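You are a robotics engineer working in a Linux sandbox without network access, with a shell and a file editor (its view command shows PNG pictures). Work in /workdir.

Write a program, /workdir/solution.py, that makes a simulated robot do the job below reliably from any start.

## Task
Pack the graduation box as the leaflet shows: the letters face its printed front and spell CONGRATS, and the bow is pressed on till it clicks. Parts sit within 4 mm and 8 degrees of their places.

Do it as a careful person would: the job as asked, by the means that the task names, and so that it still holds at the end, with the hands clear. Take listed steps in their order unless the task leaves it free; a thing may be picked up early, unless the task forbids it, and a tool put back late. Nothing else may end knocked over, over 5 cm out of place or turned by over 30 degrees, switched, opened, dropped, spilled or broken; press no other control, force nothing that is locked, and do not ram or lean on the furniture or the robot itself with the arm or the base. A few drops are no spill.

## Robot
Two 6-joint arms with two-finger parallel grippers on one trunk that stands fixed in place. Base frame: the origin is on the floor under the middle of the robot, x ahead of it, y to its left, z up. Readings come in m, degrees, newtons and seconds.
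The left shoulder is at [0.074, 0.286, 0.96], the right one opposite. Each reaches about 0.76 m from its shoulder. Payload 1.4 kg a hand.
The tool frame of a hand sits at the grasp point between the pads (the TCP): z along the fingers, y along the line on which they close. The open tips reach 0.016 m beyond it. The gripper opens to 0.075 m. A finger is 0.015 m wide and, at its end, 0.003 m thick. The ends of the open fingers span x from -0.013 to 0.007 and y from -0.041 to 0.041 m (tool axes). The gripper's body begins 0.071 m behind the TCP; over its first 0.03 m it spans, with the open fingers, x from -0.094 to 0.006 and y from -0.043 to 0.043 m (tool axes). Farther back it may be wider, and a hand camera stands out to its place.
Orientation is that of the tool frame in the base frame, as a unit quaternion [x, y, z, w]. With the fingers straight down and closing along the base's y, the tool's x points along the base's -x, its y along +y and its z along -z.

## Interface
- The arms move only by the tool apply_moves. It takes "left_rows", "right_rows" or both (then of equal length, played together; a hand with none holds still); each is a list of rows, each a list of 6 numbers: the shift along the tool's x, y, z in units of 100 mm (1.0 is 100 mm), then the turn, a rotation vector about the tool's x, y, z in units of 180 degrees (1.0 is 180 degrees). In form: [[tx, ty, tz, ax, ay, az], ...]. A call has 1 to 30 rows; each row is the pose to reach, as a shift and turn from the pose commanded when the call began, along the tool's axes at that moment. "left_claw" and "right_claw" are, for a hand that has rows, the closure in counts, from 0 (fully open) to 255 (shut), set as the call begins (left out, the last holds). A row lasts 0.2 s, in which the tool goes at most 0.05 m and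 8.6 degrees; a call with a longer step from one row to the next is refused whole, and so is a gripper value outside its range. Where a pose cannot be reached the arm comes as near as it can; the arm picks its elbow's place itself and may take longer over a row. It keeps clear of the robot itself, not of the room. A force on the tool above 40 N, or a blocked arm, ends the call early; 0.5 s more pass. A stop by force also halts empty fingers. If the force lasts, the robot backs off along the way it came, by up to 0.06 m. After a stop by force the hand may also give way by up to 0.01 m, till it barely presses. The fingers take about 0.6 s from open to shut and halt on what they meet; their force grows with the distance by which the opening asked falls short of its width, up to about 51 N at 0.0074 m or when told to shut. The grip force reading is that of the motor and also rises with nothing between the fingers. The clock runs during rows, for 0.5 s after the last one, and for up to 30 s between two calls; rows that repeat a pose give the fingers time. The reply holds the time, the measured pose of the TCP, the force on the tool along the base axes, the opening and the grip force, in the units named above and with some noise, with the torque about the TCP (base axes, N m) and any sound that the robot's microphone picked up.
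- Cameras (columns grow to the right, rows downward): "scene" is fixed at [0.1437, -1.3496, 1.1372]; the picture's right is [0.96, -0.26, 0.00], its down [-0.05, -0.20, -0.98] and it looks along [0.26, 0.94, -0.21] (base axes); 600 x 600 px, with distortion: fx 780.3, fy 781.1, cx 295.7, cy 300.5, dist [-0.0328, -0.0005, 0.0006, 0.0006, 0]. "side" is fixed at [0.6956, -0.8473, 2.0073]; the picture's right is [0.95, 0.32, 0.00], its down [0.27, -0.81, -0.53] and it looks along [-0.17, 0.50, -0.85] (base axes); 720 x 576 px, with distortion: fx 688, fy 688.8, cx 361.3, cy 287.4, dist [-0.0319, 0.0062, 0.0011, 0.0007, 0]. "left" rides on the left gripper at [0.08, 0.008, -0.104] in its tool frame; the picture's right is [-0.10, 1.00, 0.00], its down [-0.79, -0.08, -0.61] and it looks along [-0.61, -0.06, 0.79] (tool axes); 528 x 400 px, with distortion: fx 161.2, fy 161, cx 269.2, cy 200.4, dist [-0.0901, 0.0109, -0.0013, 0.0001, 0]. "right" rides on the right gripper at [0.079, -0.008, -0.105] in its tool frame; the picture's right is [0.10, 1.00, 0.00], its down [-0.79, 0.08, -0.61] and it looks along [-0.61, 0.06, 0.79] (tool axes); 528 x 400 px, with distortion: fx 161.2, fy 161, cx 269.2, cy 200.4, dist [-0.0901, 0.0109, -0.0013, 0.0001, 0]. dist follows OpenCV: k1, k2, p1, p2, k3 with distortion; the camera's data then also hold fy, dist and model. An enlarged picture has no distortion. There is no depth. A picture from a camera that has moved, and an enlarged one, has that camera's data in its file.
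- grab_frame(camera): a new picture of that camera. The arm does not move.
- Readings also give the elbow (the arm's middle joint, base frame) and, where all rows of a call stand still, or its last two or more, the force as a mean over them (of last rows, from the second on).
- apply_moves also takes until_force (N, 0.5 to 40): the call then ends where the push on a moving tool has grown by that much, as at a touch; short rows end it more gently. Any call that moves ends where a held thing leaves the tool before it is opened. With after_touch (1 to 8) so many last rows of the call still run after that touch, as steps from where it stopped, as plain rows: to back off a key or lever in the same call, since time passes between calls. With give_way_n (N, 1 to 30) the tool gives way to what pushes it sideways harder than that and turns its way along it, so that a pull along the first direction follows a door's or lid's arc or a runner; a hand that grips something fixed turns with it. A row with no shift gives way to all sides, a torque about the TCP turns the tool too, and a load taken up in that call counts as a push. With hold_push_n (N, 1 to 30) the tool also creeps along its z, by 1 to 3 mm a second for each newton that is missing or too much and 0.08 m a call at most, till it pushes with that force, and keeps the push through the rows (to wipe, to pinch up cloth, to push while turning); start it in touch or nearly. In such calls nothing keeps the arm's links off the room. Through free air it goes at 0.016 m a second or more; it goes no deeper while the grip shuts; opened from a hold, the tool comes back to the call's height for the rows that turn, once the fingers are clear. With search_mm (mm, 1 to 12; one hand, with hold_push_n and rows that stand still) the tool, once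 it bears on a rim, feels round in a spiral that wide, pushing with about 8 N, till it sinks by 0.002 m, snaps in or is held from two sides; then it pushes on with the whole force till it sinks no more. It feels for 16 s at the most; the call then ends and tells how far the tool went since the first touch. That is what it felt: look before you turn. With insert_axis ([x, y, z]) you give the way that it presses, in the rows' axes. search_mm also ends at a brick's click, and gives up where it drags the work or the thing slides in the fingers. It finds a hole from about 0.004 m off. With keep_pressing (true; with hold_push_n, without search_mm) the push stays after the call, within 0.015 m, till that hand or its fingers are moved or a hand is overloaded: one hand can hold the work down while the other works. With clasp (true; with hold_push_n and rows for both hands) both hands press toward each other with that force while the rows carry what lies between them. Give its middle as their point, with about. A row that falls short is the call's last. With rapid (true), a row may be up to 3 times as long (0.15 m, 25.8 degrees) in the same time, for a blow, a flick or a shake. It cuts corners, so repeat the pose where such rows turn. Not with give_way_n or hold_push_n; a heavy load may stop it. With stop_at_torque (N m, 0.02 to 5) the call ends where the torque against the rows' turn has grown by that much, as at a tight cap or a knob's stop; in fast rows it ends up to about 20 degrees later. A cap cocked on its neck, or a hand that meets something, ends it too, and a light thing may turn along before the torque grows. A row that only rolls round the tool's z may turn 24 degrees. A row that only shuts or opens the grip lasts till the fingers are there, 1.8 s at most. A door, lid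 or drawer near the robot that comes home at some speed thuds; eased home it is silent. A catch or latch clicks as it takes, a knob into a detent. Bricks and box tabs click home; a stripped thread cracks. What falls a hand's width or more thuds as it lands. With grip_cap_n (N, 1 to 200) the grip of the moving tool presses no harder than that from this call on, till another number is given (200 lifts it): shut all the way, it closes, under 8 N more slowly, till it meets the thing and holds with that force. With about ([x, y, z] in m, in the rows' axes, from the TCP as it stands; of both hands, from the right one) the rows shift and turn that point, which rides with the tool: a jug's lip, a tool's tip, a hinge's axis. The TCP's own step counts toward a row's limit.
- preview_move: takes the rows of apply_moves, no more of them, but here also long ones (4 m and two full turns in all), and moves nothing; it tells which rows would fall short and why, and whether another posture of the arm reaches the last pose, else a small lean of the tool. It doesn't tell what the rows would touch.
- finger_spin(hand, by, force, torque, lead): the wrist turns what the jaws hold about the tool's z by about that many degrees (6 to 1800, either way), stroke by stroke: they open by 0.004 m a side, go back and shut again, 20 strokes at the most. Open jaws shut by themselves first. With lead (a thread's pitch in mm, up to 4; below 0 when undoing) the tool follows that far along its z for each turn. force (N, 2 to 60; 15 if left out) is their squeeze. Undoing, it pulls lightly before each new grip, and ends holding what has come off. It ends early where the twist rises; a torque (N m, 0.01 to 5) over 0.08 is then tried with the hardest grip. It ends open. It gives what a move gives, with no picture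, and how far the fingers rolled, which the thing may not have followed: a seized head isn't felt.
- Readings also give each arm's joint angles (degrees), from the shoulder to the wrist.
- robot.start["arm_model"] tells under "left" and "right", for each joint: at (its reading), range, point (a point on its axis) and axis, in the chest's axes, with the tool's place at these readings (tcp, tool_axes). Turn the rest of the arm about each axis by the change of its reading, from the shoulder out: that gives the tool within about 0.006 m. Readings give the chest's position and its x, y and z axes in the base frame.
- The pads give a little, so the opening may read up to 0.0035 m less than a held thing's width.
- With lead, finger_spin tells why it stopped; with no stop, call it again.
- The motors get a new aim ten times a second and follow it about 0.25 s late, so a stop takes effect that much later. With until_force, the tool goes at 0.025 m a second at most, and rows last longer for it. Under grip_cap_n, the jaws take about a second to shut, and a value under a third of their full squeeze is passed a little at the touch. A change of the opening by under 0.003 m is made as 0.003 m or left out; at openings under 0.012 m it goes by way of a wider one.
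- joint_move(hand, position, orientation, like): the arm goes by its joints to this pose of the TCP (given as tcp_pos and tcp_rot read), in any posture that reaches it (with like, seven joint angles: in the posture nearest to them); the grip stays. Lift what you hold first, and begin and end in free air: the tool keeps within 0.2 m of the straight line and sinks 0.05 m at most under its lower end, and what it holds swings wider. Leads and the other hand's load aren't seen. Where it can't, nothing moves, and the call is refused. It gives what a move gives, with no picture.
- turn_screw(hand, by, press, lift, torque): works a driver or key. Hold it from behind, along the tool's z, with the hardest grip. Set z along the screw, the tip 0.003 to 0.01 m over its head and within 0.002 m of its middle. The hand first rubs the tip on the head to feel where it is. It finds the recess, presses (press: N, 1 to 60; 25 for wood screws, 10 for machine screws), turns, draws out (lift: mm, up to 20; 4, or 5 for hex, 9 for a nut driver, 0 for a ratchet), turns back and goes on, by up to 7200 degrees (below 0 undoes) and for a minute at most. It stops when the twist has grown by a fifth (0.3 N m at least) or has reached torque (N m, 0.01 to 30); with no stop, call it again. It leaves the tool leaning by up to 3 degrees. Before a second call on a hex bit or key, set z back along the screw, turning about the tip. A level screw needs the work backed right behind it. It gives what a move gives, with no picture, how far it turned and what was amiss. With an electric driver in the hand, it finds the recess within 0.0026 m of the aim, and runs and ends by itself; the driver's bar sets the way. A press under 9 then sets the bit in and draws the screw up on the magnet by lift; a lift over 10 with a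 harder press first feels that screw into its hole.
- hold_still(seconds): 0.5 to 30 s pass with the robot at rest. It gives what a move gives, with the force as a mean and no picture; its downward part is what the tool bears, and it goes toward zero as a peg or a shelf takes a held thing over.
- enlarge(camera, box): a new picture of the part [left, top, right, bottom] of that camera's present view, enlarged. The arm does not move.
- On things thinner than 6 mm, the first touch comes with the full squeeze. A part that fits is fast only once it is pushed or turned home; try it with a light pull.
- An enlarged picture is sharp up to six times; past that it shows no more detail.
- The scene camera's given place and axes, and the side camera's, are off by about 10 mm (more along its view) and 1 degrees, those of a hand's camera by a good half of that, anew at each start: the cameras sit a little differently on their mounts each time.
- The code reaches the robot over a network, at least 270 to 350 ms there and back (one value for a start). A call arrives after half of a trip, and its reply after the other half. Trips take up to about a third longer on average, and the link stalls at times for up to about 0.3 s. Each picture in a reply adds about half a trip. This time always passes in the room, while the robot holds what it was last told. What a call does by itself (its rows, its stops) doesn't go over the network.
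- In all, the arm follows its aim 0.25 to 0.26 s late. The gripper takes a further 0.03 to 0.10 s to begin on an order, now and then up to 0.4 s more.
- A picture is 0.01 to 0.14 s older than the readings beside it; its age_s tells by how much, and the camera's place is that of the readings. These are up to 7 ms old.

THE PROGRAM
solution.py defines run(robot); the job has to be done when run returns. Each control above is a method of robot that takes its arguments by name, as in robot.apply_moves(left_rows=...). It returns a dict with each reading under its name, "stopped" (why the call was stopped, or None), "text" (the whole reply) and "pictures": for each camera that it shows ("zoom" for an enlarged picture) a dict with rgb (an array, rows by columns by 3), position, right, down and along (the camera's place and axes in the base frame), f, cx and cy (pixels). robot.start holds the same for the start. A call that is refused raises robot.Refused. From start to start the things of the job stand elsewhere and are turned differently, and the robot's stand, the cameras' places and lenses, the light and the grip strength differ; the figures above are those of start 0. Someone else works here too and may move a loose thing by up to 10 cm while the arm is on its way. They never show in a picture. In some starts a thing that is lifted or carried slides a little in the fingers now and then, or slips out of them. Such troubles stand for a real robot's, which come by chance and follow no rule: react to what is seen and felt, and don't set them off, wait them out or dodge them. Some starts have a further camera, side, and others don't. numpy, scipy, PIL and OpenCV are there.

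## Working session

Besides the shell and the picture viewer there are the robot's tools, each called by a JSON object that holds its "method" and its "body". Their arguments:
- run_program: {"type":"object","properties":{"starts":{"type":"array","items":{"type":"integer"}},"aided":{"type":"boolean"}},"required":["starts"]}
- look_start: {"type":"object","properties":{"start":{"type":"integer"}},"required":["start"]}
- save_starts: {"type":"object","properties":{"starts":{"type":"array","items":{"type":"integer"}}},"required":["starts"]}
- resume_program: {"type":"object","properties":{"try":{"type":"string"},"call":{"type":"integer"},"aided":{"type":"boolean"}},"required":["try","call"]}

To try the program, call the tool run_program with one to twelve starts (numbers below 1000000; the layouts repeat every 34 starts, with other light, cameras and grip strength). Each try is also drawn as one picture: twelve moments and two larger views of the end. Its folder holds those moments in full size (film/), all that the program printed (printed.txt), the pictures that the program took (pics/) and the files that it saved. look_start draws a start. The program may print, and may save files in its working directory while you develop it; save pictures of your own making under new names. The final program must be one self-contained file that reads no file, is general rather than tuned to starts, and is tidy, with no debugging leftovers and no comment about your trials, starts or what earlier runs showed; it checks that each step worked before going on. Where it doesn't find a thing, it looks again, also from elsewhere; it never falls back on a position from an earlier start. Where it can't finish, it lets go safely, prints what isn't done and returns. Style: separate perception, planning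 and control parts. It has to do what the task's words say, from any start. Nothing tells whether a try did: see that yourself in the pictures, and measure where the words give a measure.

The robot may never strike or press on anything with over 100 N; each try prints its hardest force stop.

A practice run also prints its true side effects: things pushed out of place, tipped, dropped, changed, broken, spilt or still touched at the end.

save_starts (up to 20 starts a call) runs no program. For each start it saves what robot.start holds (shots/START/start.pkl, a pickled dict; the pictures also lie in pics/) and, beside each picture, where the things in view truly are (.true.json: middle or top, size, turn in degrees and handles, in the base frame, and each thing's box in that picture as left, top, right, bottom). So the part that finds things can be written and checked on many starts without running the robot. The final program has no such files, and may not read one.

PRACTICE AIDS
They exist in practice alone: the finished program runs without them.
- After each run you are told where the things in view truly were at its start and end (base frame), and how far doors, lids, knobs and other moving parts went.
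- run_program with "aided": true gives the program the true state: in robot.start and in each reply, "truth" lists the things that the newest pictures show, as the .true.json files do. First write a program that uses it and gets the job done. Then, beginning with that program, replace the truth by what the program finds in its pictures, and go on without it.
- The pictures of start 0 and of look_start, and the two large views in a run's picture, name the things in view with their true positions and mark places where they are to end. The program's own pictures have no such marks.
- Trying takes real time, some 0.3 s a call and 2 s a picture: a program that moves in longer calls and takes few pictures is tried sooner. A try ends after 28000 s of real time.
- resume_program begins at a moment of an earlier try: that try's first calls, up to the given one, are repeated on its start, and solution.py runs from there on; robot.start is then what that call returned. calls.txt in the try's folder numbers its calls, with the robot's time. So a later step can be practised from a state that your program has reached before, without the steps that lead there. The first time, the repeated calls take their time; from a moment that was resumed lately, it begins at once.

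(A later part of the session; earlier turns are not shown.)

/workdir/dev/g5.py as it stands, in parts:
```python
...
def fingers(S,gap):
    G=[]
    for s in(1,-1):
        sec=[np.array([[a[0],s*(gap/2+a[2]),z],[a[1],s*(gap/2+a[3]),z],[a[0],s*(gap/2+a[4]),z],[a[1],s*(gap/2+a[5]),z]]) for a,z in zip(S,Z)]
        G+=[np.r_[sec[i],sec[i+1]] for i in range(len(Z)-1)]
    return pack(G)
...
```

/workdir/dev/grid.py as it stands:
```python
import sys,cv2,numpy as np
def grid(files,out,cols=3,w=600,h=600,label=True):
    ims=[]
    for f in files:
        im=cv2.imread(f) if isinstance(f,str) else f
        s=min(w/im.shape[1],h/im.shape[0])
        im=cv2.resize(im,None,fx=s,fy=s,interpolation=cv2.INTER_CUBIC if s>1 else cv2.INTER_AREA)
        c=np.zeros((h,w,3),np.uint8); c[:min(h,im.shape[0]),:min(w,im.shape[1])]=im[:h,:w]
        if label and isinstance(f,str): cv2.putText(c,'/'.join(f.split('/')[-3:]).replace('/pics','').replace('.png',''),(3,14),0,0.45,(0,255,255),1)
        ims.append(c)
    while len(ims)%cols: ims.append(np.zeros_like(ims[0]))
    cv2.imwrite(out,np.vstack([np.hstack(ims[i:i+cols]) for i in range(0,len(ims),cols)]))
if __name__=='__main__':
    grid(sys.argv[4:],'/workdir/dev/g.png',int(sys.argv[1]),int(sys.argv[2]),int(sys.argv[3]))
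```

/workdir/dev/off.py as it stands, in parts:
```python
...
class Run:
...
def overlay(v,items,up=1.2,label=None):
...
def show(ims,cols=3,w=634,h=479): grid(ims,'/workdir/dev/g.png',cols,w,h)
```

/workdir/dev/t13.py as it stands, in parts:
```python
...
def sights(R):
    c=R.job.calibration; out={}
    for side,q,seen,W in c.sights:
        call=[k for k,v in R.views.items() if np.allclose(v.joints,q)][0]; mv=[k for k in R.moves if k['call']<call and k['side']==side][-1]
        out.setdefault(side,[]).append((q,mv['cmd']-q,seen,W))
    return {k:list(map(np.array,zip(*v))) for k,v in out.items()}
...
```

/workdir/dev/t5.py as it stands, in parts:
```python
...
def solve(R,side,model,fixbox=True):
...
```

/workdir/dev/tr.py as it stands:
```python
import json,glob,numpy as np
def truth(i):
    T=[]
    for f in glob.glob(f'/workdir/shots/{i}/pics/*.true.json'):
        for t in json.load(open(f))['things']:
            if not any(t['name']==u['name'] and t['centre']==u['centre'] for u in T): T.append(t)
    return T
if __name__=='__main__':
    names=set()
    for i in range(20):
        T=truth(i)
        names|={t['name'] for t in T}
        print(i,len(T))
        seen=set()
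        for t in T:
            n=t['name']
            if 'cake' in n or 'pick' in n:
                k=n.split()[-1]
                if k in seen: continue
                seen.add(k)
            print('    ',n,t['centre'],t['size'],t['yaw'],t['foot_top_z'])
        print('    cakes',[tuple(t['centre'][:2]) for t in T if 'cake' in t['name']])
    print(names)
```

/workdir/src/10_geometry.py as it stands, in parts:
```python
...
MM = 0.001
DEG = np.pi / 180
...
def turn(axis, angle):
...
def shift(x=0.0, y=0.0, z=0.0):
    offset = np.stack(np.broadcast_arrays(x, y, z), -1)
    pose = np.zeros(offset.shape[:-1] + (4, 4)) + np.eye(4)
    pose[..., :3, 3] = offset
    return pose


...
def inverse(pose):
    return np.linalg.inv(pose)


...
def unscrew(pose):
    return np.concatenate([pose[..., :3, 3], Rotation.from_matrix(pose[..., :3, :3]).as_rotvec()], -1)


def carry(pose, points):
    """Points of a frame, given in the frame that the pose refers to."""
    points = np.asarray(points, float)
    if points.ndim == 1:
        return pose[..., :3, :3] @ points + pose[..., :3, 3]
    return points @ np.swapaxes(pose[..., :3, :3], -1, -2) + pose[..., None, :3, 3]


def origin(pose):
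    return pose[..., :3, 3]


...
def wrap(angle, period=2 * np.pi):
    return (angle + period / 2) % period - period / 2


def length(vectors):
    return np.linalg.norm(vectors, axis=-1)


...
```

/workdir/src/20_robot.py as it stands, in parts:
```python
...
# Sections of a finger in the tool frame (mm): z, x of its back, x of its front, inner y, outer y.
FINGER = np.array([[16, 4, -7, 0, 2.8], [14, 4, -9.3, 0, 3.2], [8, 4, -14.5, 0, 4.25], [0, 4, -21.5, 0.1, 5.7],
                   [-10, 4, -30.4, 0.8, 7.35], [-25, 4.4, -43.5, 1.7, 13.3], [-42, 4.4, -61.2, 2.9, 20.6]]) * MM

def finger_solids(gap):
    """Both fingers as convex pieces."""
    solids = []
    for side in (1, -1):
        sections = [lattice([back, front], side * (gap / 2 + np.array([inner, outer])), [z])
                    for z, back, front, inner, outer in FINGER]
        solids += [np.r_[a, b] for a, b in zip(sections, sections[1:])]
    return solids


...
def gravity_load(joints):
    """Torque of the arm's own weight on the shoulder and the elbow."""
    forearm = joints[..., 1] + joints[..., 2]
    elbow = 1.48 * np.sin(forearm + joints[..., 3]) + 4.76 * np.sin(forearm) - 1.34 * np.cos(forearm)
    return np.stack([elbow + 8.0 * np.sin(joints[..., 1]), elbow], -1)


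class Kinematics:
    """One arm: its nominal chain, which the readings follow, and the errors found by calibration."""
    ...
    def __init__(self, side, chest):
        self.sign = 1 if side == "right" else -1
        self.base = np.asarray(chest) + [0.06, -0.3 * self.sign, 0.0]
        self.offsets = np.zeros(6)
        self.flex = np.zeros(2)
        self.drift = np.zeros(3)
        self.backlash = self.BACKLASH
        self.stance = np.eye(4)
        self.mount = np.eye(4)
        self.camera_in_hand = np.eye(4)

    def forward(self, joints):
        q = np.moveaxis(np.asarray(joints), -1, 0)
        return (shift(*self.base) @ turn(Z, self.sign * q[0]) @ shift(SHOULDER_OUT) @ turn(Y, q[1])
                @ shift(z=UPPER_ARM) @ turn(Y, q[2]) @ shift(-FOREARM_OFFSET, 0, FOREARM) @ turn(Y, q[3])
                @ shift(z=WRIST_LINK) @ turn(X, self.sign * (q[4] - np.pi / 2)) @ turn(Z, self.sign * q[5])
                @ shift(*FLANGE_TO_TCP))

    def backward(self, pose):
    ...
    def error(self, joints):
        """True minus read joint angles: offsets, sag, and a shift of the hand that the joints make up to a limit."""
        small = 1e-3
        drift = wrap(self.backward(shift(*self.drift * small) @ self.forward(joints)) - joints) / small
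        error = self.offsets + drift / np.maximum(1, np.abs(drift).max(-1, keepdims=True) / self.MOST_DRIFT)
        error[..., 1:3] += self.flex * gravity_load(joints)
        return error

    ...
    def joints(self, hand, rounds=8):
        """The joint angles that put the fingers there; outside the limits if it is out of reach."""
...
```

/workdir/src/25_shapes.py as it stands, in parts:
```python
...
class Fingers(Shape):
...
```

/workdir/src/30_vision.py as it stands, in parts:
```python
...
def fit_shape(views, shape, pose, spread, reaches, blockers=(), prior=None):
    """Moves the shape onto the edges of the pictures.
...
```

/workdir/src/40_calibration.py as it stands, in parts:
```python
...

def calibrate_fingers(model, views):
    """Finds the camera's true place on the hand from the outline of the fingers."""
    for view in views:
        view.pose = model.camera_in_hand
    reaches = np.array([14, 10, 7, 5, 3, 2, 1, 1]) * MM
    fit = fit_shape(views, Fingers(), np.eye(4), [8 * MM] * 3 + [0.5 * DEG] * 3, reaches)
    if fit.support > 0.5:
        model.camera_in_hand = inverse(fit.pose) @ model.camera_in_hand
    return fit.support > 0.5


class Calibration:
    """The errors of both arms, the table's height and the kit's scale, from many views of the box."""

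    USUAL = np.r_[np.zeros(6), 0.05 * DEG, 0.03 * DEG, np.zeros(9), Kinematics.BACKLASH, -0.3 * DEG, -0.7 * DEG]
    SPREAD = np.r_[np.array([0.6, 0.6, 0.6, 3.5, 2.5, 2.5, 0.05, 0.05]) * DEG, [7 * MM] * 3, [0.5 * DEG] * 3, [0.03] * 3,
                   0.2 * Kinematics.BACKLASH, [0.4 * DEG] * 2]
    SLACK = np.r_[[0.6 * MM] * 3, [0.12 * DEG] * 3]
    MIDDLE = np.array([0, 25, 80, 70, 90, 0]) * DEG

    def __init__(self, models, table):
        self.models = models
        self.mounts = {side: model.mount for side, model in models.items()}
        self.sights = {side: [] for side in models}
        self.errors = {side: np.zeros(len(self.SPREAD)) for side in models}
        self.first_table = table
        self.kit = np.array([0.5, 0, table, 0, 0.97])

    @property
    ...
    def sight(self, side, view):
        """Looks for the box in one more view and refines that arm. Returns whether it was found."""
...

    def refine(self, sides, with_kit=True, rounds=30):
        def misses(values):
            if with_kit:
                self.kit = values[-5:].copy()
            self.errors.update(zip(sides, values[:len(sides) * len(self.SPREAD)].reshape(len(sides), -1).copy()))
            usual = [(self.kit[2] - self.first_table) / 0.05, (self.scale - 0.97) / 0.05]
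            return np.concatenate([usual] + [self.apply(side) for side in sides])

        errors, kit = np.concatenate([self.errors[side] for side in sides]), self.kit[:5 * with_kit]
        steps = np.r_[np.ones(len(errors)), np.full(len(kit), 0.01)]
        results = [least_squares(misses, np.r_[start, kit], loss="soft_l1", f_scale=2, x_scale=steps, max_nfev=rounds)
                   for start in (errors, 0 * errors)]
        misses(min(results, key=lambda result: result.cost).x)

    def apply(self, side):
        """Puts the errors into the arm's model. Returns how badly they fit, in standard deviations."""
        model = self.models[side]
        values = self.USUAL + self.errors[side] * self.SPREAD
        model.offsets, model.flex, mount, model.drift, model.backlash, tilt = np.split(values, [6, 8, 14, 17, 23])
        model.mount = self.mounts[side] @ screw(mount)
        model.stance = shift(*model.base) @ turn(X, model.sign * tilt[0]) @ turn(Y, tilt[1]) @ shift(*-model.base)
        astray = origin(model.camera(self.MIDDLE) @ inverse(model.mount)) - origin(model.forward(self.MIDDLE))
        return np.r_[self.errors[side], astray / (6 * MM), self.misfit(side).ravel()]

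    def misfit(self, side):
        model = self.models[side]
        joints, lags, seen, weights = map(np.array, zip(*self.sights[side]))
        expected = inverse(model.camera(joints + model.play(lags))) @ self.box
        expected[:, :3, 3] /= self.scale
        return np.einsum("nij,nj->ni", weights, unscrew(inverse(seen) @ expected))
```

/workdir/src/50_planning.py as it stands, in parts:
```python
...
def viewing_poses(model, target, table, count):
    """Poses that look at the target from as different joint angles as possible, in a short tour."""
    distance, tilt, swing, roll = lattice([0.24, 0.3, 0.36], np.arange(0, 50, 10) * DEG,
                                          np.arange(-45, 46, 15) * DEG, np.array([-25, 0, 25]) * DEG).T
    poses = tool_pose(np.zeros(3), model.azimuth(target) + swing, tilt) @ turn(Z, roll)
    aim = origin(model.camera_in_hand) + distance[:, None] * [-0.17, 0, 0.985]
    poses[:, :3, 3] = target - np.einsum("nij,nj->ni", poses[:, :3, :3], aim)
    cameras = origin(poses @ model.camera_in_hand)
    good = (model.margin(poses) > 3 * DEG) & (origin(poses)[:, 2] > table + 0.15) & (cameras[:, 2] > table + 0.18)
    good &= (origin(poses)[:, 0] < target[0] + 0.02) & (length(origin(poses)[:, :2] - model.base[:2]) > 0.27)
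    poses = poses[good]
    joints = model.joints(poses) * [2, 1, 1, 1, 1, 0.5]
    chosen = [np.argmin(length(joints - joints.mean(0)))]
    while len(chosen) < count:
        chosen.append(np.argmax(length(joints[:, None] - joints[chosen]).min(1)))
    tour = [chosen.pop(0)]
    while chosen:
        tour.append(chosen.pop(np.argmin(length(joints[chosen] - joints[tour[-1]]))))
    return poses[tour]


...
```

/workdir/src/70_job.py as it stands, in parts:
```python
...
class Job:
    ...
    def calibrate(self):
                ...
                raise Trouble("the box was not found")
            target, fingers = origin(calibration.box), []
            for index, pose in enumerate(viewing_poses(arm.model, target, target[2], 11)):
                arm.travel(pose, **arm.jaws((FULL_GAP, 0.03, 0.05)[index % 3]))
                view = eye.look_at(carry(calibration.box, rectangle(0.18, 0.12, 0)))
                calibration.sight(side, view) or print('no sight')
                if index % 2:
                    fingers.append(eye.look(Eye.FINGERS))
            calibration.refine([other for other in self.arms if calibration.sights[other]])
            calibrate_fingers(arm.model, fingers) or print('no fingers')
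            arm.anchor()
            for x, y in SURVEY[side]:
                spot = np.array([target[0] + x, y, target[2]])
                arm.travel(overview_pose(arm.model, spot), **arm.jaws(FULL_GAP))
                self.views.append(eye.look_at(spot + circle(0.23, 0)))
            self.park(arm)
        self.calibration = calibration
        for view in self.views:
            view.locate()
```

{"method": "run_program", "body": {"starts": [3,14,15,17], "aided": true}}

```text
start 3: the program ran to its end; ended at 165 s after 82 calls; force stops 0; side effects: none; picture: runs/022_start3/film.png
truly, at the start (base frame, m): graduation gift box middle [0.538, -0.024, 0.742], turned -86.0 degrees; card insert middle [0.673, -0.426, 0.747], turned -149.0 degrees; chocolate bite cake middle [0.688, 0.021, 0.75], turned -100.0 degrees; lemon bite cake middle [0.378, 0.496, 0.75], turned -88.0 degrees; red velvet bite cake middle [0.362, 0.048, 0.75], turned 63.0 degrees; lemon bite cake middle [0.683, 0.132, 0.75], turned 96.0 degrees; lemon bite cake middle [0.418, 0.285, 0.75], turned -112.0 degrees; red velvet bite cake middle [0.431, 0.378, 0.75], turned 80.0 degrees; lemon bite cake middle [0.449, 0.163, 0.75], turned 138.0 degrees; chocolate bite cake middle [0.556, 0.197, 0.75], turned 13.0 degrees; red letter pick middle [0.384, -0.328, 0.761], turned -92.0 degrees; orange letter pick middle [0.433, -0.378, 0.761], turned -92.0 degrees; yellow letter pick middle [0.389, -0.231, 0.761], turned -92.0 degrees; green letter pick middle [0.437, -0.281, 0.761], turned -92.0 degrees; teal letter pick middle [0.382, -0.376, 0.761], turned -92.0 degrees; blue letter pick middle [0.438, -0.232, 0.761], turned -92.0 degrees
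truly, at the end (base frame, m): graduation gift box middle [0.538, -0.024, 0.742], turned -86.0 degrees; card insert middle [0.673, -0.426, 0.747], turned -149.0 degrees; chocolate bite cake middle [0.688, 0.021, 0.75], turned -100.0 degrees; lemon bite cake middle [0.378, 0.496, 0.75], turned -88.0 degrees; red velvet bite cake middle [0.362, 0.048, 0.75], turned 63.0 degrees; lemon bite cake middle [0.683, 0.132, 0.75], turned 96.0 degrees; lemon bite cake middle [0.418, 0.285, 0.75], turned -112.0 degrees; red velvet bite cake middle [0.431, 0.378, 0.75], turned 80.0 degrees; lemon bite cake middle [0.449, 0.163, 0.75], turned 138.0 degrees; chocolate bite cake middle [0.556, 0.197, 0.75], turned 13.0 degrees; red letter pick middle [0.384, -0.328, 0.761], turned -92.0 degrees; orange letter pick middle [0.433, -0.378, 0.761], turned -92.0 degrees; yellow letter pick middle [0.389, -0.231, 0.761], turned -92.0 degrees; green letter pick middle [0.437, -0.281, 0.761], turned -92.0 degrees; teal letter pick middle [0.382, -0.376, 0.761], turned -92.0 degrees; blue letter pick middle [0.438, -0.232, 0.761], turned -92.0 degrees
box [534.6 -22.5 736.8 -86.1 262.7] cpu 17 clock 165.3
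left [0.7 0.4 1.2 0.8 0.9 0.9 0.9 0.7 0.9 0.7 1.3 0.6] err 9.6
right [1.3 1.4 0.6 1.4 1.  2.1 0.6 0.7 1.1 0.8 0.6 1. ] err 5.5

start 14: the program ran to its end; ended at 169 s after 83 calls; force stops 0; side effects: none; picture: runs/022_start14/film.png
truly, at the start (base frame, m): graduation gift box middle [0.543, -0.024, 0.751], turned -93.0 degrees; card insert middle [0.727, -0.397, 0.756], turned -22.0 degrees; chocolate bite cake middle [0.554, 0.35, 0.758], turned 71.0 degrees; lemon bite cake middle [0.405, 0.376, 0.758], turned 9.0 degrees; red velvet bite cake middle [0.394, 0.128, 0.758], turned -142.0 degrees; lemon bite cake middle [0.5, 0.265, 0.758], turned -178.0 degrees; lemon bite cake middle [0.55, 0.433, 0.758], turned -88.0 degrees; red velvet bite cake middle [0.405, 0.227, 0.758], turned -50.0 degrees; lemon bite cake middle [0.454, 0.459, 0.758], turned -169.0 degrees; chocolate bite cake middle [0.4, 0.054, 0.758], turned -24.0 degrees; red letter pick middle [0.39, -0.331, 0.77], turned -77.0 degrees; orange letter pick middle [0.452, -0.367, 0.77], turned -77.0 degrees; yellow letter pick middle [0.367, -0.234, 0.77], turned -77.0 degrees; green letter pick middle [0.429, -0.271, 0.77], turned -77.0 degrees; teal letter pick middle [0.402, -0.379, 0.77], turned -77.0 degrees; blue letter pick middle [0.418, -0.222, 0.77], turned -77.0 degrees
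truly, at the end (base frame, m): graduation gift box middle [0.543, -0.024, 0.751], turned -93.0 degrees; card insert middle [0.727, -0.397, 0.756], turned -22.0 degrees; chocolate bite cake middle [0.554, 0.35, 0.758], turned 71.0 degrees; lemon bite cake middle [0.405, 0.376, 0.758], turned 9.0 degrees; red velvet bite cake middle [0.394, 0.128, 0.758], turned -142.0 degrees; lemon bite cake middle [0.5, 0.265, 0.758], turned -178.0 degrees; lemon bite cake middle [0.55, 0.433, 0.758], turned -88.0 degrees; red velvet bite cake middle [0.405, 0.227, 0.758], turned -50.0 degrees; lemon bite cake middle [0.454, 0.459, 0.758], turned -169.0 degrees; chocolate bite cake middle [0.4, 0.054, 0.758], turned -24.0 degrees; red letter pick middle [0.39, -0.331, 0.77], turned -77.0 degrees; orange letter pick middle [0.452, -0.367, 0.77], turned -77.0 degrees; yellow letter pick middle [0.367, -0.234, 0.77], turned -77.0 degrees; green letter pick middle [0.429, -0.271, 0.77], turned -77.0 degrees; teal letter pick middle [0.402, -0.379, 0.77], turned -77.0 degrees; blue letter pick middle [0.418, -0.222, 0.77], turned -77.0 degrees
box [544.1 -22.3 739.5  87.  266.3] cpu 18 clock 169.1
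left [0.9 0.5 0.5 0.7 2.1 0.6 0.8 0.7 1.3 0.7 1.4 0.7] err 9.9
right [0.8 0.4 0.8 0.6 0.9 0.8 0.7 0.8 0.9 1.8 0.4 0.7] err 5.8

start 15: the program ran to its end; ended at 165 s after 82 calls; force stops 0; side effects: none; picture: runs/022_start15/film.png
truly, at the start (base frame, m): graduation gift box middle [0.586, 0.038, 0.746], turned -88.0 degrees; card insert middle [0.778, -0.282, 0.751], turned -6.0 degrees; chocolate bite cake middle [0.388, 0.257, 0.753], turned -68.0 degrees; lemon bite cake middle [0.447, 0.129, 0.753], turned -11.0 degrees; red velvet bite cake middle [0.365, 0.447, 0.753], turned -167.0 degrees; lemon bite cake middle [0.469, 0.244, 0.753], turned -55.0 degrees; lemon bite cake middle [0.397, 0.351, 0.753], turned -156.0 degrees; red velvet bite cake middle [0.471, 0.402, 0.753], turned 146.0 degrees; lemon bite cake middle [0.718, 0.11, 0.753], turned 128.0 degrees; chocolate bite cake middle [0.422, 0.035, 0.753], turned -172.0 degrees; red letter pick middle [0.475, -0.329, 0.765], turned -103.0 degrees; orange letter pick middle [0.514, -0.388, 0.765], turned -103.0 degrees; yellow letter pick middle [0.497, -0.233, 0.765], turned -103.0 degrees; green letter pick middle [0.536, -0.293, 0.765], turned -103.0 degrees; teal letter pick middle [0.464, -0.377, 0.765], turned -103.0 degrees; blue letter pick middle [0.547, -0.245, 0.765], turned -103.0 degrees
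truly, at the end (base frame, m): graduation gift box middle [0.586, 0.038, 0.746], turned -88.0 degrees; card insert middle [0.778, -0.282, 0.751], turned -6.0 degrees; chocolate bite cake middle [0.388, 0.257, 0.753], turned -68.0 degrees; lemon bite cake middle [0.447, 0.129, 0.753], turned -11.0 degrees; red velvet bite cake middle [0.365, 0.447, 0.753], turned -167.0 degrees; lemon bite cake middle [0.469, 0.244, 0.753], turned -55.0 degrees; lemon bite cake middle [0.397, 0.351, 0.753], turned -156.0 degrees; red velvet bite cake middle [0.471, 0.402, 0.753], turned 146.0 degrees; lemon bite cake middle [0.718, 0.11, 0.753], turned 128.0 degrees; chocolate bite cake middle [0.422, 0.035, 0.753], turned -172.0 degrees; red letter pick middle [0.475, -0.329, 0.765], turned -103.0 degrees; orange letter pick middle [0.514, -0.388, 0.765], turned -103.0 degrees; yellow letter pick middle [0.497, -0.233, 0.765], turned -103.0 degrees; green letter pick middle [0.536, -0.293, 0.765], turned -103.0 degrees; teal letter pick middle [0.464, -0.377, 0.765], turned -103.0 degrees; blue letter pick middle [0.547, -0.245, 0.765], turned -103.0 degrees
box [585.1  38.8 741.  -87.3 264.5] cpu 17 clock 165.2
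left [0.8 0.6 1.  1.2 1.  2.1 0.9 1.3 0.9 0.9 1.2 0.7] err 7.1
right [2.3 2.2 2.4 2.1 1.4 1.3 2.  2.4 2.3 1.7 2.7 2.7] err 28.4

start 17: the program ran to its end; ended at 171 s after 82 calls; force stops 0; side effects: none; picture: runs/022_start17/film.png
truly, at the start (base frame, m): graduation gift box middle [0.606, 0.0, 0.745], turned -78.0 degrees; card insert middle [0.67, -0.336, 0.75], turned -82.0 degrees; chocolate bite cake middle [0.421, 0.213, 0.752], turned -79.0 degrees; lemon bite cake middle [0.413, 0.357, 0.752], turned -120.0 degrees; red velvet bite cake middle [0.529, 0.298, 0.752], turned 166.0 degrees; lemon bite cake middle [0.734, 0.064, 0.752], turned 4.0 degrees; lemon bite cake middle [0.395, 0.456, 0.752], turned -94.0 degrees; red velvet bite cake middle [0.499, 0.179, 0.752], turned -145.0 degrees; lemon bite cake middle [0.41, 0.142, 0.752], turned -155.0 degrees; chocolate bite cake middle [0.485, 0.514, 0.752], turned 112.0 degrees; red letter pick middle [0.495, -0.308, 0.764], turned -67.0 degrees; orange letter pick middle [0.561, -0.333, 0.764], turned -67.0 degrees; yellow letter pick middle [0.457, -0.218, 0.764], turned -67.0 degrees; green letter pick middle [0.523, -0.243, 0.764], turned -67.0 degrees; teal letter pick middle [0.514, -0.353, 0.764], turned -67.0 degrees; blue letter pick middle [0.503, -0.198, 0.764], turned -67.0 degrees
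truly, at the end (base frame, m): graduation gift box middle [0.606, 0.0, 0.745], turned -78.0 degrees; card insert middle [0.67, -0.336, 0.75], turned -82.0 degrees; chocolate bite cake middle [0.421, 0.213, 0.752], turned -79.0 degrees; lemon bite cake middle [0.413, 0.357, 0.752], turned -120.0 degrees; red velvet bite cake middle [0.529, 0.298, 0.752], turned 166.0 degrees; lemon bite cake middle [0.734, 0.064, 0.752], turned 4.0 degrees; lemon bite cake middle [0.395, 0.456, 0.752], turned -94.0 degrees; red velvet bite cake middle [0.499, 0.179, 0.752], turned -145.0 degrees; lemon bite cake middle [0.41, 0.142, 0.752], turned -155.0 degrees; chocolate bite cake middle [0.485, 0.514, 0.752], turned 112.0 degrees; red letter pick middle [0.495, -0.308, 0.764], turned -67.0 degrees; orange letter pick middle [0.561, -0.333, 0.764], turned -67.0 degrees; yellow letter pick middle [0.457, -0.218, 0.764], turned -67.0 degrees; green letter pick middle [0.523, -0.243, 0.764], turned -67.0 degrees; teal letter pick middle [0.514, -0.353, 0.764], turned -67.0 degrees; blue letter pick middle [0.503, -0.198, 0.764], turned -67.0 degrees
box [603.8  -2.4 740.3 -77.7 265.7] cpu 17 clock 171.1
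left [0.7 0.7 1.3 1.4 1.5 1.8 0.7 1.  0.9 1.  1.5 1.2] err 14.0
right [3.6 2.  3.8 3.5 2.1 2.1 1.6 2.5 3.2 1.3 4.4 4. ] err 13.2
```

```bash
cd /workdir/dev && cat > t16.py <<'EOF'
from off import *
np.set_printoptions(precision=2,suppress=True,linewidth=190)
def jac(m,q):
    P=m.forward(q); Q=m.forward(q[:,None]+1e-5*np.eye(6))
    R=(Q[...,:3,:3]@np.swapaxes(P[:,None,:3,:3],-1,-2))
    w=np.stack([R[...,2,1],R[...,0,2],R[...,1,0]],-1)
    return np.swapaxes(np.concatenate([origin(Q)-origin(P)[:,None],w],-1),1,2)/1e-5
def variants(name):
    def error(m,q):
        q=np.atleast_2d(q); e=np.zeros_like(q)+m.offsets; e[:,1:3]+=m.flex*gravity_load(q)
        x=m.extra; c=np.zeros((len(q),6)); c[:,:3]=m.drift
        J=jac(m,q+e*(name=='true'))
        lam=1e-9; w=np.ones(6)
        if name in('damp','dampw'): lam=(0.02*np.exp(x[0]))**2
        if name=='dampw': w[3:]=0.3*np.exp(x[1])
        if name=='rot': c[:,3:]=x[:3]*0.02
        if name=='plane': c[:,:3]+=carry(turn(Z,m.sign*q[:,0]),x[:3]*0.02)
        if name=='share': c[:,:3]-=x[0]*np.einsum('nij,nj->ni',J,e)[:,:3]
        J=J*w[:,None]
        d=np.einsum('nji,nj->ni',J,np.linalg.solve(J@np.swapaxes(J,1,2)+lam*np.eye(6),(c*w)[...,None])[...,0])
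        cap=0.15*(np.exp(x[0]) if name=='cap' else 1)
        if name=='clip': d=np.clip(d,-cap,cap)
        else: d=d/np.maximum(1,np.abs(d).max(-1,keepdims=True)/cap)
        return e+d
    return error
for st,side in [(15,'right'),(17,'right'),(17,'left')]:
    c=Run(22,st).job.calibration; m=c.models[side]
    if st==15: c.sights[side]+=[ (a,b,s,w) for a,b,s,w in Run(21,st).job.calibration.sights[side]]
    for name in ['base','true','damp','dampw','rot','plane','share','cap','clip']:
        f=variants(name); Kinematics.error=lambda s,q:f(s,q).reshape(np.shape(q))
        e0=c.errors[side].copy(); k0=c.kit.copy()
        def res(x):
            c.errors[side]=x[:25]; m.extra=x[25:28]; c.kit=k0+x[28:]*0.01
            return np.r_[c.apply(side),x[25:28]*0.5]
        o=least_squares(res,np.r_[e0,np.zeros(8)],max_nfev=30); res(o.x)
        print(st,side,name,round(2*o.cost,1),'data',round(np.sum(c.misfit(side)**2),1),o.x[25:28],m.drift/MM,m.offsets/DEG,round(m.backlash[0]/DEG,2))
        c.errors[side]=e0; c.kit=k0
EOF
python3 t16.py
```

```text
15 right base 161.2 data 129.1 [ 0. -0. -0.] [-32.25   2.01  11.07] [ 0.26  0.61 -0.83 -6.27  2.72 -0.  ] 0.16
15 right true 167.9 data 136.9 [0. 0. 0.] [-32.5    2.67  10.79] [ 0.41  0.51 -1.12 -6.19  2.5  -0.04] 0.17
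15 right damp 161.5 data 128.6 [-1.44 -0.    0.  ] [-32.49   2.01  11.41] [ 0.25  0.59 -0.8  -6.29  2.7   0.01] 0.16
15 right dampw 157.2 data 125.1 [-1.86 -1.12 -0.  ] [-32.95   2.09  11.95] [ 0.24  0.57 -0.67 -6.45  2.67  0.01] 0.15
15 right rot 64.3 data 43.3 [ 0.16 -0.98  0.43] [-30.36   5.36  13.81] [ 0.06  0.46 -0.18 -6.31  2.32  0.45] 0.19
15 right plane 157.3 data 125.2 [-0.1  -0.2   0.35] [-33.13   5.95   3.83] [ 0.26  0.66 -0.94 -6.21  2.65  0.04] 0.16
15 right share 160.6 data 127.6 [ 0.04 -0.   -0.  ] [-31.11   2.51  11.11] [ 0.33  0.67 -0.86 -6.3   2.74  0.01] 0.17
15 right cap 149.8 data 122.2 [-0.17  0.   -0.  ] [-29.8    2.62  12.34] [ 0.21  0.41 -0.29 -6.67  2.6   0.08] 0.15
15 right clip 4923.5 data 4593.8 [ 0. -0. -0.] [-33.91   6.27  28.19] [ 0.3  -1.28 -0.55 -4.74  4.19 -1.23] 0.11
17 right base 117.7 data 100.1 [-0. -0.  0.] [21.79 -2.41  3.25] [ 0.45  0.1   0.1   5.41  1.93 -2.94] 0.23
17 right true 111.4 data 95.7 [ 0.  0. -0.] [21.52 -1.95  3.12] [ 0.47  0.15  0.03  5.4   1.73 -2.88] 0.24
17 right damp 119.0 data 101.8 [-1.49  0.   -0.  ] [21.91 -2.49  3.38] [ 0.59  0.16  0.08  5.36  1.92 -2.96] 0.23
17 right dampw 119.2 data 101.3 [-1.8   0.89 -0.  ] [21.88 -2.46  3.3 ] [ 0.47  0.11  0.1   5.4   1.92 -2.94] 0.24
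17 right rot 59.4 data 45.4 [ 0.12 -1.13 -0.56] [25.97 -0.19  6.  ] [ 0.29  0.28  0.9   4.75  1.42 -2.88] 0.24
17 right plane 108.6 data 91.4 [-0.28 -0.26  0.1 ] [24.37  3.58  1.19] [ 0.43  0.34 -0.08  5.44  1.98 -2.78] 0.23
17 right share 109.0 data 88.1 [ 0.33  0.   -0.  ] [15.43 -5.9  -2.92] [ 0.78  0.09 -0.08  5.74  2.08 -3.3 ] 0.24
17 right cap 87.5 data 67.8 [0.41 0.   0.  ] [28.75 -0.03  7.25] [ 0.32  0.05  1.32  4.01  1.83 -2.72] 0.23
17 right clip 2515.2 data 2213.0 [ 0. -0.  0.] [ 35.28  -2.76 -18.33] [ 0.21 -2.27  4.9   1.7  -0.38 -2.67] 0.32
17 left base 28.9 data 14.8 [-0. -0.  0.] [13.22  1.13 -1.99] [-0.15  0.    0.26  2.69 -0.78  3.01] 0.24
17 left true 29.3 data 14.8 [-0. -0.  0.] [13.08  1.32 -1.56] [-0.18 -0.03  0.24  2.63 -0.82  3.  ] 0.24
17 left damp 27.8 data 13.3 [0.28 0.   0.  ] [13.19  6.02 -1.71] [ 0.07  0.01  0.31  2.6  -0.79  3.04] 0.24
17 left dampw 25.8 data 11.3 [ 0.78  0.15 -0.  ] [14.26  5.36 -0.13] [ 0.03 -0.03  0.33  2.71 -0.79  3.19] 0.24
17 left rot 28.3 data 14.8 [ 0.14 -0.22 -0.03] [13.98  1.92 -1.52] [-0.15 -0.02  0.23  2.78 -0.92  3.13] 0.24
17 left plane 28.9 data 15.0 [-0.02 -0.01 -0.06] [13.67  1.18 -0.72] [-0.16  0.02  0.24  2.7  -0.78  3.  ] 0.24
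17 left share 28.9 data 14.8 [ 0.02  0.   -0.  ] [13.04  1.11 -2.33] [-0.15 -0.01  0.27  2.68 -0.78  3.01] 0.24
17 left cap 28.9 data 15.0 [-0.04  0.   -0.  ] [12.91  1.27 -2.07] [-0.15  0.01  0.24  2.7  -0.78  3.01] 0.24
17 left clip 28.4 data 14.1 [-0. -0. -0.] [14.15  4.86 -1.32] [ 0.02  0.03  0.24  2.67 -0.76  2.98] 0.24
```

```bash
cd /workdir/dev && cat > t17.py <<'EOF'
exec(open('t16.py').read().split('for st,side in')[0])
for n,st in [(22,15),(22,17),(22,3),(22,14),(21,1),(21,7)]:
  for side in ('left','right'):
    c=Run(n,st).job.calibration; m=c.models[side]
    for name,stance in [('base',1),('rot',1),('rot',0)]:
        f=variants(name); Kinematics.error=lambda s,q:f(s,q).reshape(np.shape(q))
        c.USUAL=Calibration.USUAL.copy(); c.SPREAD=Calibration.SPREAD.copy()
        if name=='rot': c.USUAL[-2:]=0
        if not stance: c.SPREAD[-2:]=1e-6
        e0=c.errors[side].copy(); k0=c.kit.copy()
        def res(x):
            c.errors[side]=x[:25]; m.extra=x[25:28]; c.kit=k0+x[28:]*0.01
            return np.r_[c.apply(side),x[25:28]*0.7]
        o=least_squares(res,np.r_[e0*0,np.zeros(8)],max_nfev=30); res(o.x)
        print(st,side,name,round(2*o.cost,1),'data',round(np.sum(c.misfit(side)**2),1),o.x[25:28]*.02/DEG,np.round(m.drift/MM),(m.offsets/DEG).round(1),m.flex/DEG,'tilt',unscrew(m.stance)[3:5]/DEG)
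        c.errors[side]=e0; c.kit=k0
EOF
python3 t17.py
```

```text
15 left base 22.8 data 15.0 [-0.  0. -0.] [-11.  -4.   8.] [-0.1  0.4  0.2 -2.1  0.1 -0.2] [0.04 0.02] tilt [ 0.41 -0.93]
15 left rot 19.5 data 12.3 [ 0.29 -1.03  0.04] [-8. -4.  7.] [-0.2  0.3  0.2 -1.8 -0.2 -0. ] [0.03 0.02] tilt [ 0.4  -0.26]
15 left rot 24.5 data 17.6 [ 0.92 -1.23  0.01] [-8. -6.  9.] [-0.3  0.3  0.2 -2.  -0.4 -0. ] [0.03 0.02] tilt [ 0. -0.]
15 right base 578.3 data 465.0 [-0. -0.  0.] [-9. 12. 21.] [ -0.1  -0.5   2.9 -10.6   3.6   0. ] [0.19 0.09] tilt [ 1.12 -0.6 ]
15 right rot 563.2 data 472.2 [-1.8   0.07  0.14] [-19.  10.  16.] [ -0.2  -0.3   2.4 -10.6   2.6   0.9] [0.14 0.06] tilt [ 1.03 -0.29]
15 right rot 587.0 data 502.9 [-1.29  0.14  0.06] [-19.  10.  17.] [ -0.2  -0.6   2.5 -10.5   2.6   1.3] [0.12 0.05] tilt [0. 0.]
17 left base 28.7 data 14.9 [-0. -0.  0.] [13.  3. -1.] [-0.1  0.   0.2  2.7 -0.8  3. ] [0.03 0.05] tilt [ 0.39 -0.81]
17 left rot 30.0 data 15.2 [ 0.39 -0.63 -0.06] [15.  6.  1.] [ 0.  -0.1  0.2  2.8 -1.1  3.1] [0.03 0.04] tilt [ 0.33 -0.33]
17 left rot 34.4 data 20.7 [ 0.98 -1.07 -0.14] [14.  7.  3.] [ 0.  -0.1  0.2  2.9 -1.4  3.2] [0.03 0.04] tilt [ 0. -0.]
17 right base 118.0 data 99.8 [-0.  0.  0.] [22. -2.  3.] [ 0.5  0.1  0.1  5.4  1.9 -2.9] [ 0.07 -0.  ] tilt [ 0.06 -1.02]
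17 right rot 58.9 data 44.3 [ 0.11 -1.38 -0.63] [26. -0.  6.] [ 0.3  0.1  0.9  4.7  1.4 -2.9] [0.03 0.06] tilt [-0.23 -0.07]
17 right rot 60.6 data 46.9 [ 0.01 -1.39 -0.62] [26. -0.  6.] [ 0.3  0.1  0.9  4.7  1.5 -3. ] [0.03 0.06] tilt [-0. -0.]
3 left base 15.8 data 8.7 [-0.  0.  0.] [-3. -7. -2.] [ 0.2 -0.1 -0.2 -0.2  4.   1.7] [0.03 0.02] tilt [ 0.07 -0.26]
3 left rot 13.8 data 7.7 [0.09 0.14 0.01] [-4. -7. -2.] [ 0.2 -0.2 -0.2 -0.3  4.1  1.6] [0.03 0.02] tilt [ 0.08 -0.12]
3 left rot 14.2 data 8.2 [ 0.25 -0.   -0.02] [-4. -7. -2.] [ 0.1 -0.2 -0.2 -0.3  4.   1.6] [0.03 0.02] tilt [ 0. -0.]
3 right base 21.2 data 14.6 [-0. -0. -0.] [5. 5. 5.] [-0.   0.2  0.4  1.7  1.8  1.3] [0.03 0.04] tilt [-0.04 -0.64]
3 right rot 17.2 data 10.9 [ 0.14 -0.53  0.06] [6. 6. 6.] [-0.1  0.1  0.3  1.8  1.8  1.2] [0.02 0.05] tilt [-0.18 -0.14]
3 right rot 18.6 data 12.7 [-0.04 -0.66  0.05] [6. 6. 6.] [-0.1  0.1  0.3  1.9  1.7  1.2] [0.02 0.05] tilt [-0. -0.]
14 left base 21.5 data 12.1 [ 0. -0. -0.] [-2.  6. -1.] [ 0.3  0.3 -0.3 -0.5  0.8  2.8] [0.04 0.01] tilt [ 0.14 -0.71]
14 left rot 21.4 data 11.7 [-0.09 -0.44  0.14] [-2.  5. -0.] [ 0.2  0.2 -0.3 -0.3  0.8  2.7] [0.03 0.02] tilt [ 0.21 -0.32]
14 left rot 25.1 data 16.2 [ 0.15 -0.64  0.15] [-2.  4.  0.] [ 0.2  0.1 -0.4 -0.3  0.8  2.6] [0.03 0.02] tilt [ 0. -0.]
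14 right base 14.0 data 8.6 [-0. -0. -0.] [ 6. -2. -1.] [ 0.   0.2  0.2  1.3 -0.2  2.1] [0.04 0.04] tilt [-0.17 -0.8 ]
14 right rot 15.7 data 9.9 [-0.17 -0.49  0.16] [ 7. -3.  1.] [ 0.   0.1  0.1  1.4 -0.3  2.2] [0.04 0.03] tilt [-0.18 -0.37]
14 right rot 18.8 data 13.9 [-0.5  -0.94  0.25] [ 7. -4.  3.] [ 0.  -0.   0.1  1.5 -0.5  2.3] [0.04 0.03] tilt [-0. -0.]
1 left base 31.7 data 19.9 [-0.  0.  0.] [17. -3.  1.] [ 0.2 -0.1  0.2  2.8  1.3 -5.7] [0.02 0.06] tilt [ 0.18 -0.13]
1 left rot 25.7 data 16.2 [ 0.32 -0.09  0.27] [17. -4.  1.] [ 0.2 -0.2  0.3  2.7  1.2 -5.8] [0.02 0.06] tilt [0.04 0.12]
1 left rot 25.8 data 16.6 [ 0.32 -0.05  0.27] [17. -4.  1.] [ 0.2 -0.2  0.3  2.7  1.2 -5.7] [0.02 0.06] tilt [0. 0.]
1 right base 31.0 data 25.2 [-0. -0.  0.] [-5.  2.  2.] [-0.3  0.   0.  -2.3 -0.8  1.9] [0.07 0.02] tilt [-0.21 -0.81]
1 right rot 15.1 data 9.3 [ 0.21 -0.67 -0.03] [-8. -3.  6.] [-0.   0.1 -0.1 -1.9 -0.9  1.8] [0.05 0.01] tilt [-0.34 -0.28]
1 right rot 38.4 data 31.0 [-0.35 -0.83  0.04] [-5.  6.  6.] [-0.5 -0.  -0.  -2.1 -1.   1.8] [0.06 0.01] tilt [-0. -0.]
7 left base 9.9 data 6.1 [ 0. -0. -0.] [-8. -1. -1.] [ 0.1 -0.   0.  -1.5  1.2  0.9] [0.05 0.04] tilt [ 0.19 -0.51]
7 left rot 9.5 data 5.8 [ 0.26 -0.39 -0.04] [-7. -1.  1.] [ 0.1 -0.1  0.  -1.4  1.   0.9] [0.04 0.03] tilt [ 0.12 -0.1 ]
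7 left rot 9.9 data 6.2 [ 0.44 -0.54 -0.09] [-7. -0.  1.] [ 0.1 -0.1  0.  -1.5  0.9  0.9] [0.04 0.03] tilt [ 0. -0.]
7 right base 12.5 data 7.9 [-0. -0. -0.] [-3.  0.  1.] [-0.   0.2  0.3 -1.5 -0.2  0. ] [0.04 0.04] tilt [-0.28 -0.8 ]
7 right rot 15.5 data 9.1 [-0.05 -0.21  0.09] [-2.  0.  2.] [-0.   0.   0.3 -1.5 -0.3  0. ] [0.03 0.04] tilt [-0.3  -0.44]
7 right rot 20.2 data 15.1 [-0.58 -0.63  0.22] [-2. -0.  4.] [-0.1 -0.   0.4 -1.5 -0.5  0.1] [0.02 0.04] tilt [-0. -0.]
```

```bash
cd /workdir && python3 - <<'EOF'
p='src/20_robot.py'; s=open(p).read()
s=s.replace("self.drift = np.zeros(3)","self.drift = np.zeros(6)")
s=s.replace('''        """True minus read joint angles: offsets, sag, and a shift of the hand that the joints make up to a limit."""
        small = 1e-3
        drift = wrap(self.backward(shift(*self.drift * small) @ self.forward(joints)) - joints) / small
''','''        """True minus read joint angles: offsets, sag, and a drift of the hand that the joints make up to a limit."""
        small, pose = 1e-4, self.forward(joints)
        pose[..., :3, :3] = Rotation.from_rotvec(small * self.drift[3:]).as_matrix() @ pose[..., :3, :3]
        pose[..., :3, 3] += small * self.drift[:3]
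        drift = wrap(self.backward(pose) - joints) / small
''')
open(p,'w').write(s)
p='src/40_calibration.py'; s=open(p).read()
i=s.index('    USUAL = '); j=s.index('    SLACK = ')
s=s[:i]+'''    # Joint offsets, sag, camera mount, drift, backlash and tilt of the shoulder, as in Kinematics.
    USUAL = np.r_[np.zeros(6), [0.035 * DEG] * 2, np.zeros(10), -0.5 * DEG, 0, Kinematics.BACKLASH, [-0.22 * DEG] * 2]
    SPREAD = np.r_[np.array([0.4, 0.4, 0.5, 3.5, 2.5, 2.5, 0.03, 0.03]) * DEG, [7 * MM] * 3, [0.5 * DEG] * 3,
                   [0.03] * 3, [0.5 * DEG] * 3, 0.2 * Kinematics.BACKLASH, [0.2 * DEG] * 2]
'''+s[j:]
s=s.replace("np.split(values, [6, 8, 14, 17, 23])","np.split(values, [6, 8, 14, 20, 26])")
i=s.index('    def refine('); j=s.index('    def apply(')
s=s[:i]+'''    def refine(self, sides, with_kit=True, rounds=30):
        """Fits from the present values and afresh; near a stretched elbow the fit has false minima."""
        def misses(values, least_bend):
            if with_kit:
                self.kit = values[-5:].copy()
            self.errors.update(zip(sides, values[:len(sides) * len(self.SPREAD)].reshape(len(sides), -1).copy()))
            usual = [(self.kit[2] - self.first_table) / 0.05, (self.scale - 0.97) / 0.05]
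            return np.concatenate([usual] + [self.apply(side, least_bend) for side in sides])

        def solve(values, least_bend=0.0):
            return least_squares(misses, values, loss="soft_l1", f_scale=2, x_scale=steps, max_nfev=rounds, args=[least_bend])

        errors, kit = np.concatenate([self.errors[side] for side in sides]), self.kit[:5 * with_kit]
        steps = np.r_[np.ones(len(errors)), np.full(len(kit), 0.01)]
        results = solve(np.r_[errors, kit]), solve(solve(np.r_[0 * errors, kit], 50 * DEG).x)
        misses(min(results, key=lambda result: result.cost).x, 0.0)

'''+s[j:]
s=s.replace("def apply(self, side):","def apply(self, side, least_bend):")
s=s.replace("        return np.r_[self.errors[side], astray / (6 * MM), self.misfit(side).ravel()]","        used = [sight[0][2] > least_bend for sight in self.sights[side]]\n        return np.r_[self.errors[side], astray / (6 * MM), self.misfit(side)[used].ravel()]")
open(p,'w').write(s)
p='src/50_planning.py'; s=open(p).read()
s=s.replace("    poses = poses[good]\n","    poses = poses[good & (model.joints(poses, 2)[:, 2] > 32 * DEG)]\n")
open(p,'w').write(s)
EOF
cd dev && cat > t18.py <<'EOF'
from off import *
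np.set_printoptions(precision=1,suppress=True,linewidth=190)
for n,st in [(22,15),(21,15),(22,17),(22,3),(22,14),(21,1),(21,7)]:
    R=Run(n,st); c=R.job.calibration; tb=truth(st)[0]
    for s in c.errors: c.errors[s]=np.zeros(len(c.SPREAD))
    t=time.time(); c.refine(list(c.sights))
    print(st,(c.kit[:3]-np.r_[tb['centre'][:2],tb['foot_top_z'][0]])/MM,round(c.scale-tb['size'][0]/.278,4),round(time.time()-t,1))
    for s in c.errors: print('   ',s,length(c.misfit(s)),round(np.sum(c.errors[s]**2),1), unscrew(c.models[s].mount@inverse(c.models[s].camera_in_hand))/([MM]*3+[DEG]*3))
EOF
python3 t18.py
```

```text
15 [-0.8 -0.7  3.9] -0.0043 8.3
    left [1.1 0.6 0.7 1.1 0.9 1.5 1.  1.2 0.7 1.1 1.4 0.8] 6.3 [ 1.8  0.5 -0.8 -0.   0.1  0.9]
    right [0.9 1.  2.4 1.2 1.1 0.9 1.7 1.  1.3 0.9 1.2 0.5] 14.6 [ 2.4 -0.5 -2.9 -0.1  0.2  0.1]
15 [ 0.4 -0.1  1.2] -0.0081 6.2
    left [2.3 1.  1.1 1.1 0.9 0.8 0.5 1.4 1.2 1.3 0.9 0.9] 7.3 [ 1.5  0.8  0.6 -0.   0.2  0.9]
    right [2.6 1.5 1.2 0.8 1.1 1.2 1.5 0.8 2.  1.4 0.6 1.3] 18.0 [ 2.6  0.2  1.1 -0.   0.2  0.1]
17 [-0.4 -3.2  2.2] 0.0033 7.4
    left [0.9 0.7 1.4 1.1 1.3 1.9 0.6 1.3 1.1 0.8 1.4 1.1] 14.0 [ 2.  -0.4 -6.4 -0.1  0.2  0.2]
    right [1.7 1.8 2.  1.7 2.3 1.7 0.8 2.9 2.7 2.1 1.5 1.7] 17.6 [ 2.9  0.1 -4.   0.   0.3 -0.1]
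3 [-3.1  1.7  4.8] -0.0027 7.6
    left [0.6 0.5 1.2 0.8 0.8 0.8 0.9 0.7 1.  0.8 1.2 0.6] 10.3 [ 2.2  0.2 -3.6 -0.   0.2  0.2]
    right [1.2 1.3 0.6 1.3 0.9 0.9 0.7 0.7 1.2 1.  0.8 1.1] 5.6 [ 1.8 -0.7 -3.2  0.   0.1 -0.1]
14 [ 1.2  2.8 -0.9] -0.0068 8.9
    left [0.8 0.5 0.4 0.7 1.8 0.5 1.1 0.7 1.3 0.8 1.5 1. ] 9.9 [ 1.9 -0.5 -1.3  0.1 -0.  -0.2]
    right [1.  0.3 0.7 0.6 1.2 0.8 0.8 1.  0.9 1.7 0.4 0.8] 5.5 [ 2.1 -0.4 -1.7  0.1  0.   0.1]
1 [ 0.9 -1.1  1.5] -0.0077 6.5
    left [2.  0.6 0.7 0.9 0.9 2.5 1.1 1.2 1.4 1.2 1.  1.1] 11.1 [ 2.2 -0.1 -1.5  0.  -0.   0.3]
    right [1.9 0.8 0.7 0.9 0.7 0.7 0.6 0.8 1.  1.  0.8 1. ] 5.8 [ 2.2 -0.4 -0.3 -0.   0.2 -0. ]
7 [ 2.7  1.4 -0. ] -0.0069 8.2
    left [0.5 0.6 0.1 0.8 0.6 1.3 0.5 0.3 0.7 1.1 0.6 0.5] 3.3 [ 1.6  0.1 -0.8 -0.1  0.3 -0.1]
    right [1.4 0.6 0.4 0.9 0.6 0.8 0.8 1.1 1.2 1.1 0.7 0.7] 5.3 [ 2.  -0.3 -0.4 -0.2 -0.   0.2]
```

```bash
cd /workdir && python3 - <<'EOF'
p='src/20_robot.py'; s=open(p).read()
i=s.index('FINGER = np.array'); j=s.index('def finger_solids')
s=s[:i]+'''FINGER = np.array([[16, 6, -5, 0, 2.8], [14, 6, -7.3, 0, 3.2], [8, 6, -12.5, 0, 4.25], [0, 6, -19.5, 0.1, 5.7],
                   [-10, 6, -28.4, 0.8, 7.35], [-25, 6.4, -41.5, 1.7, 13.3], [-42, 6.4, -59.2, 2.9, 20.6]]) * MM


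'''+s[j:]
open(p,'w').write(s)
p='src/40_calibration.py'; s=open(p).read()
s=s.replace('''        self.first_table = table
''','''        self.first_table = table
        self.fingers_seen = dict.fromkeys(models, False)
''')
s=s.replace('''        return np.r_[self.errors[side], astray / (6 * MM), self.misfit''','''        loose = origin(model.mount @ inverse(model.camera_in_hand)) * self.fingers_seen[side]
        return np.r_[self.errors[side], astray / (6 * MM), loose / (1.5 * MM), self.misfit''')
i=s.index('def calibrate_fingers'); j=s.index('class Calibration')
s=s[:i]+s[j:]
s=s.replace('''    def refine(self, sides''','''    def sight_fingers(self, side, views):
        """Finds the camera's true place on the hand from the outline of the fingers."""
        model = self.models[side]
        for view in views:
            view.pose = model.camera_in_hand
        reaches = np.array([14, 10, 7, 5, 3, 2, 1, 1]) * MM
        fit = fit_shape(views, Fingers(), np.eye(4), [8 * MM] * 3 + [0.5 * DEG] * 3, reaches)
        self.fingers_seen[side] = fit.support > 0.5
        model.camera_in_hand = inverse(fit.pose) @ model.camera_in_hand if self.fingers_seen[side] else model.mount
        self.refine([other for other, sights in self.sights.items() if sights])

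    def refine(self, sides''')
open(p,'w').write(s)
p='src/70_job.py'; s=open(p).read()
s=s.replace('''            calibration.refine([other for other in self.arms if calibration.sights[other]])
            calibrate_fingers(arm.model, fingers) or print('no fingers')
''','''            calibration.sight_fingers(side, fingers)
''')
open(p,'w').write(s)
EOF
cd dev && python3 - <<'EOF'
from off import *
R=Run(22,17)
show([overlay(R.view(v.call),[]) for v in R.job.views])
EOF
```

```text
(no output)
```

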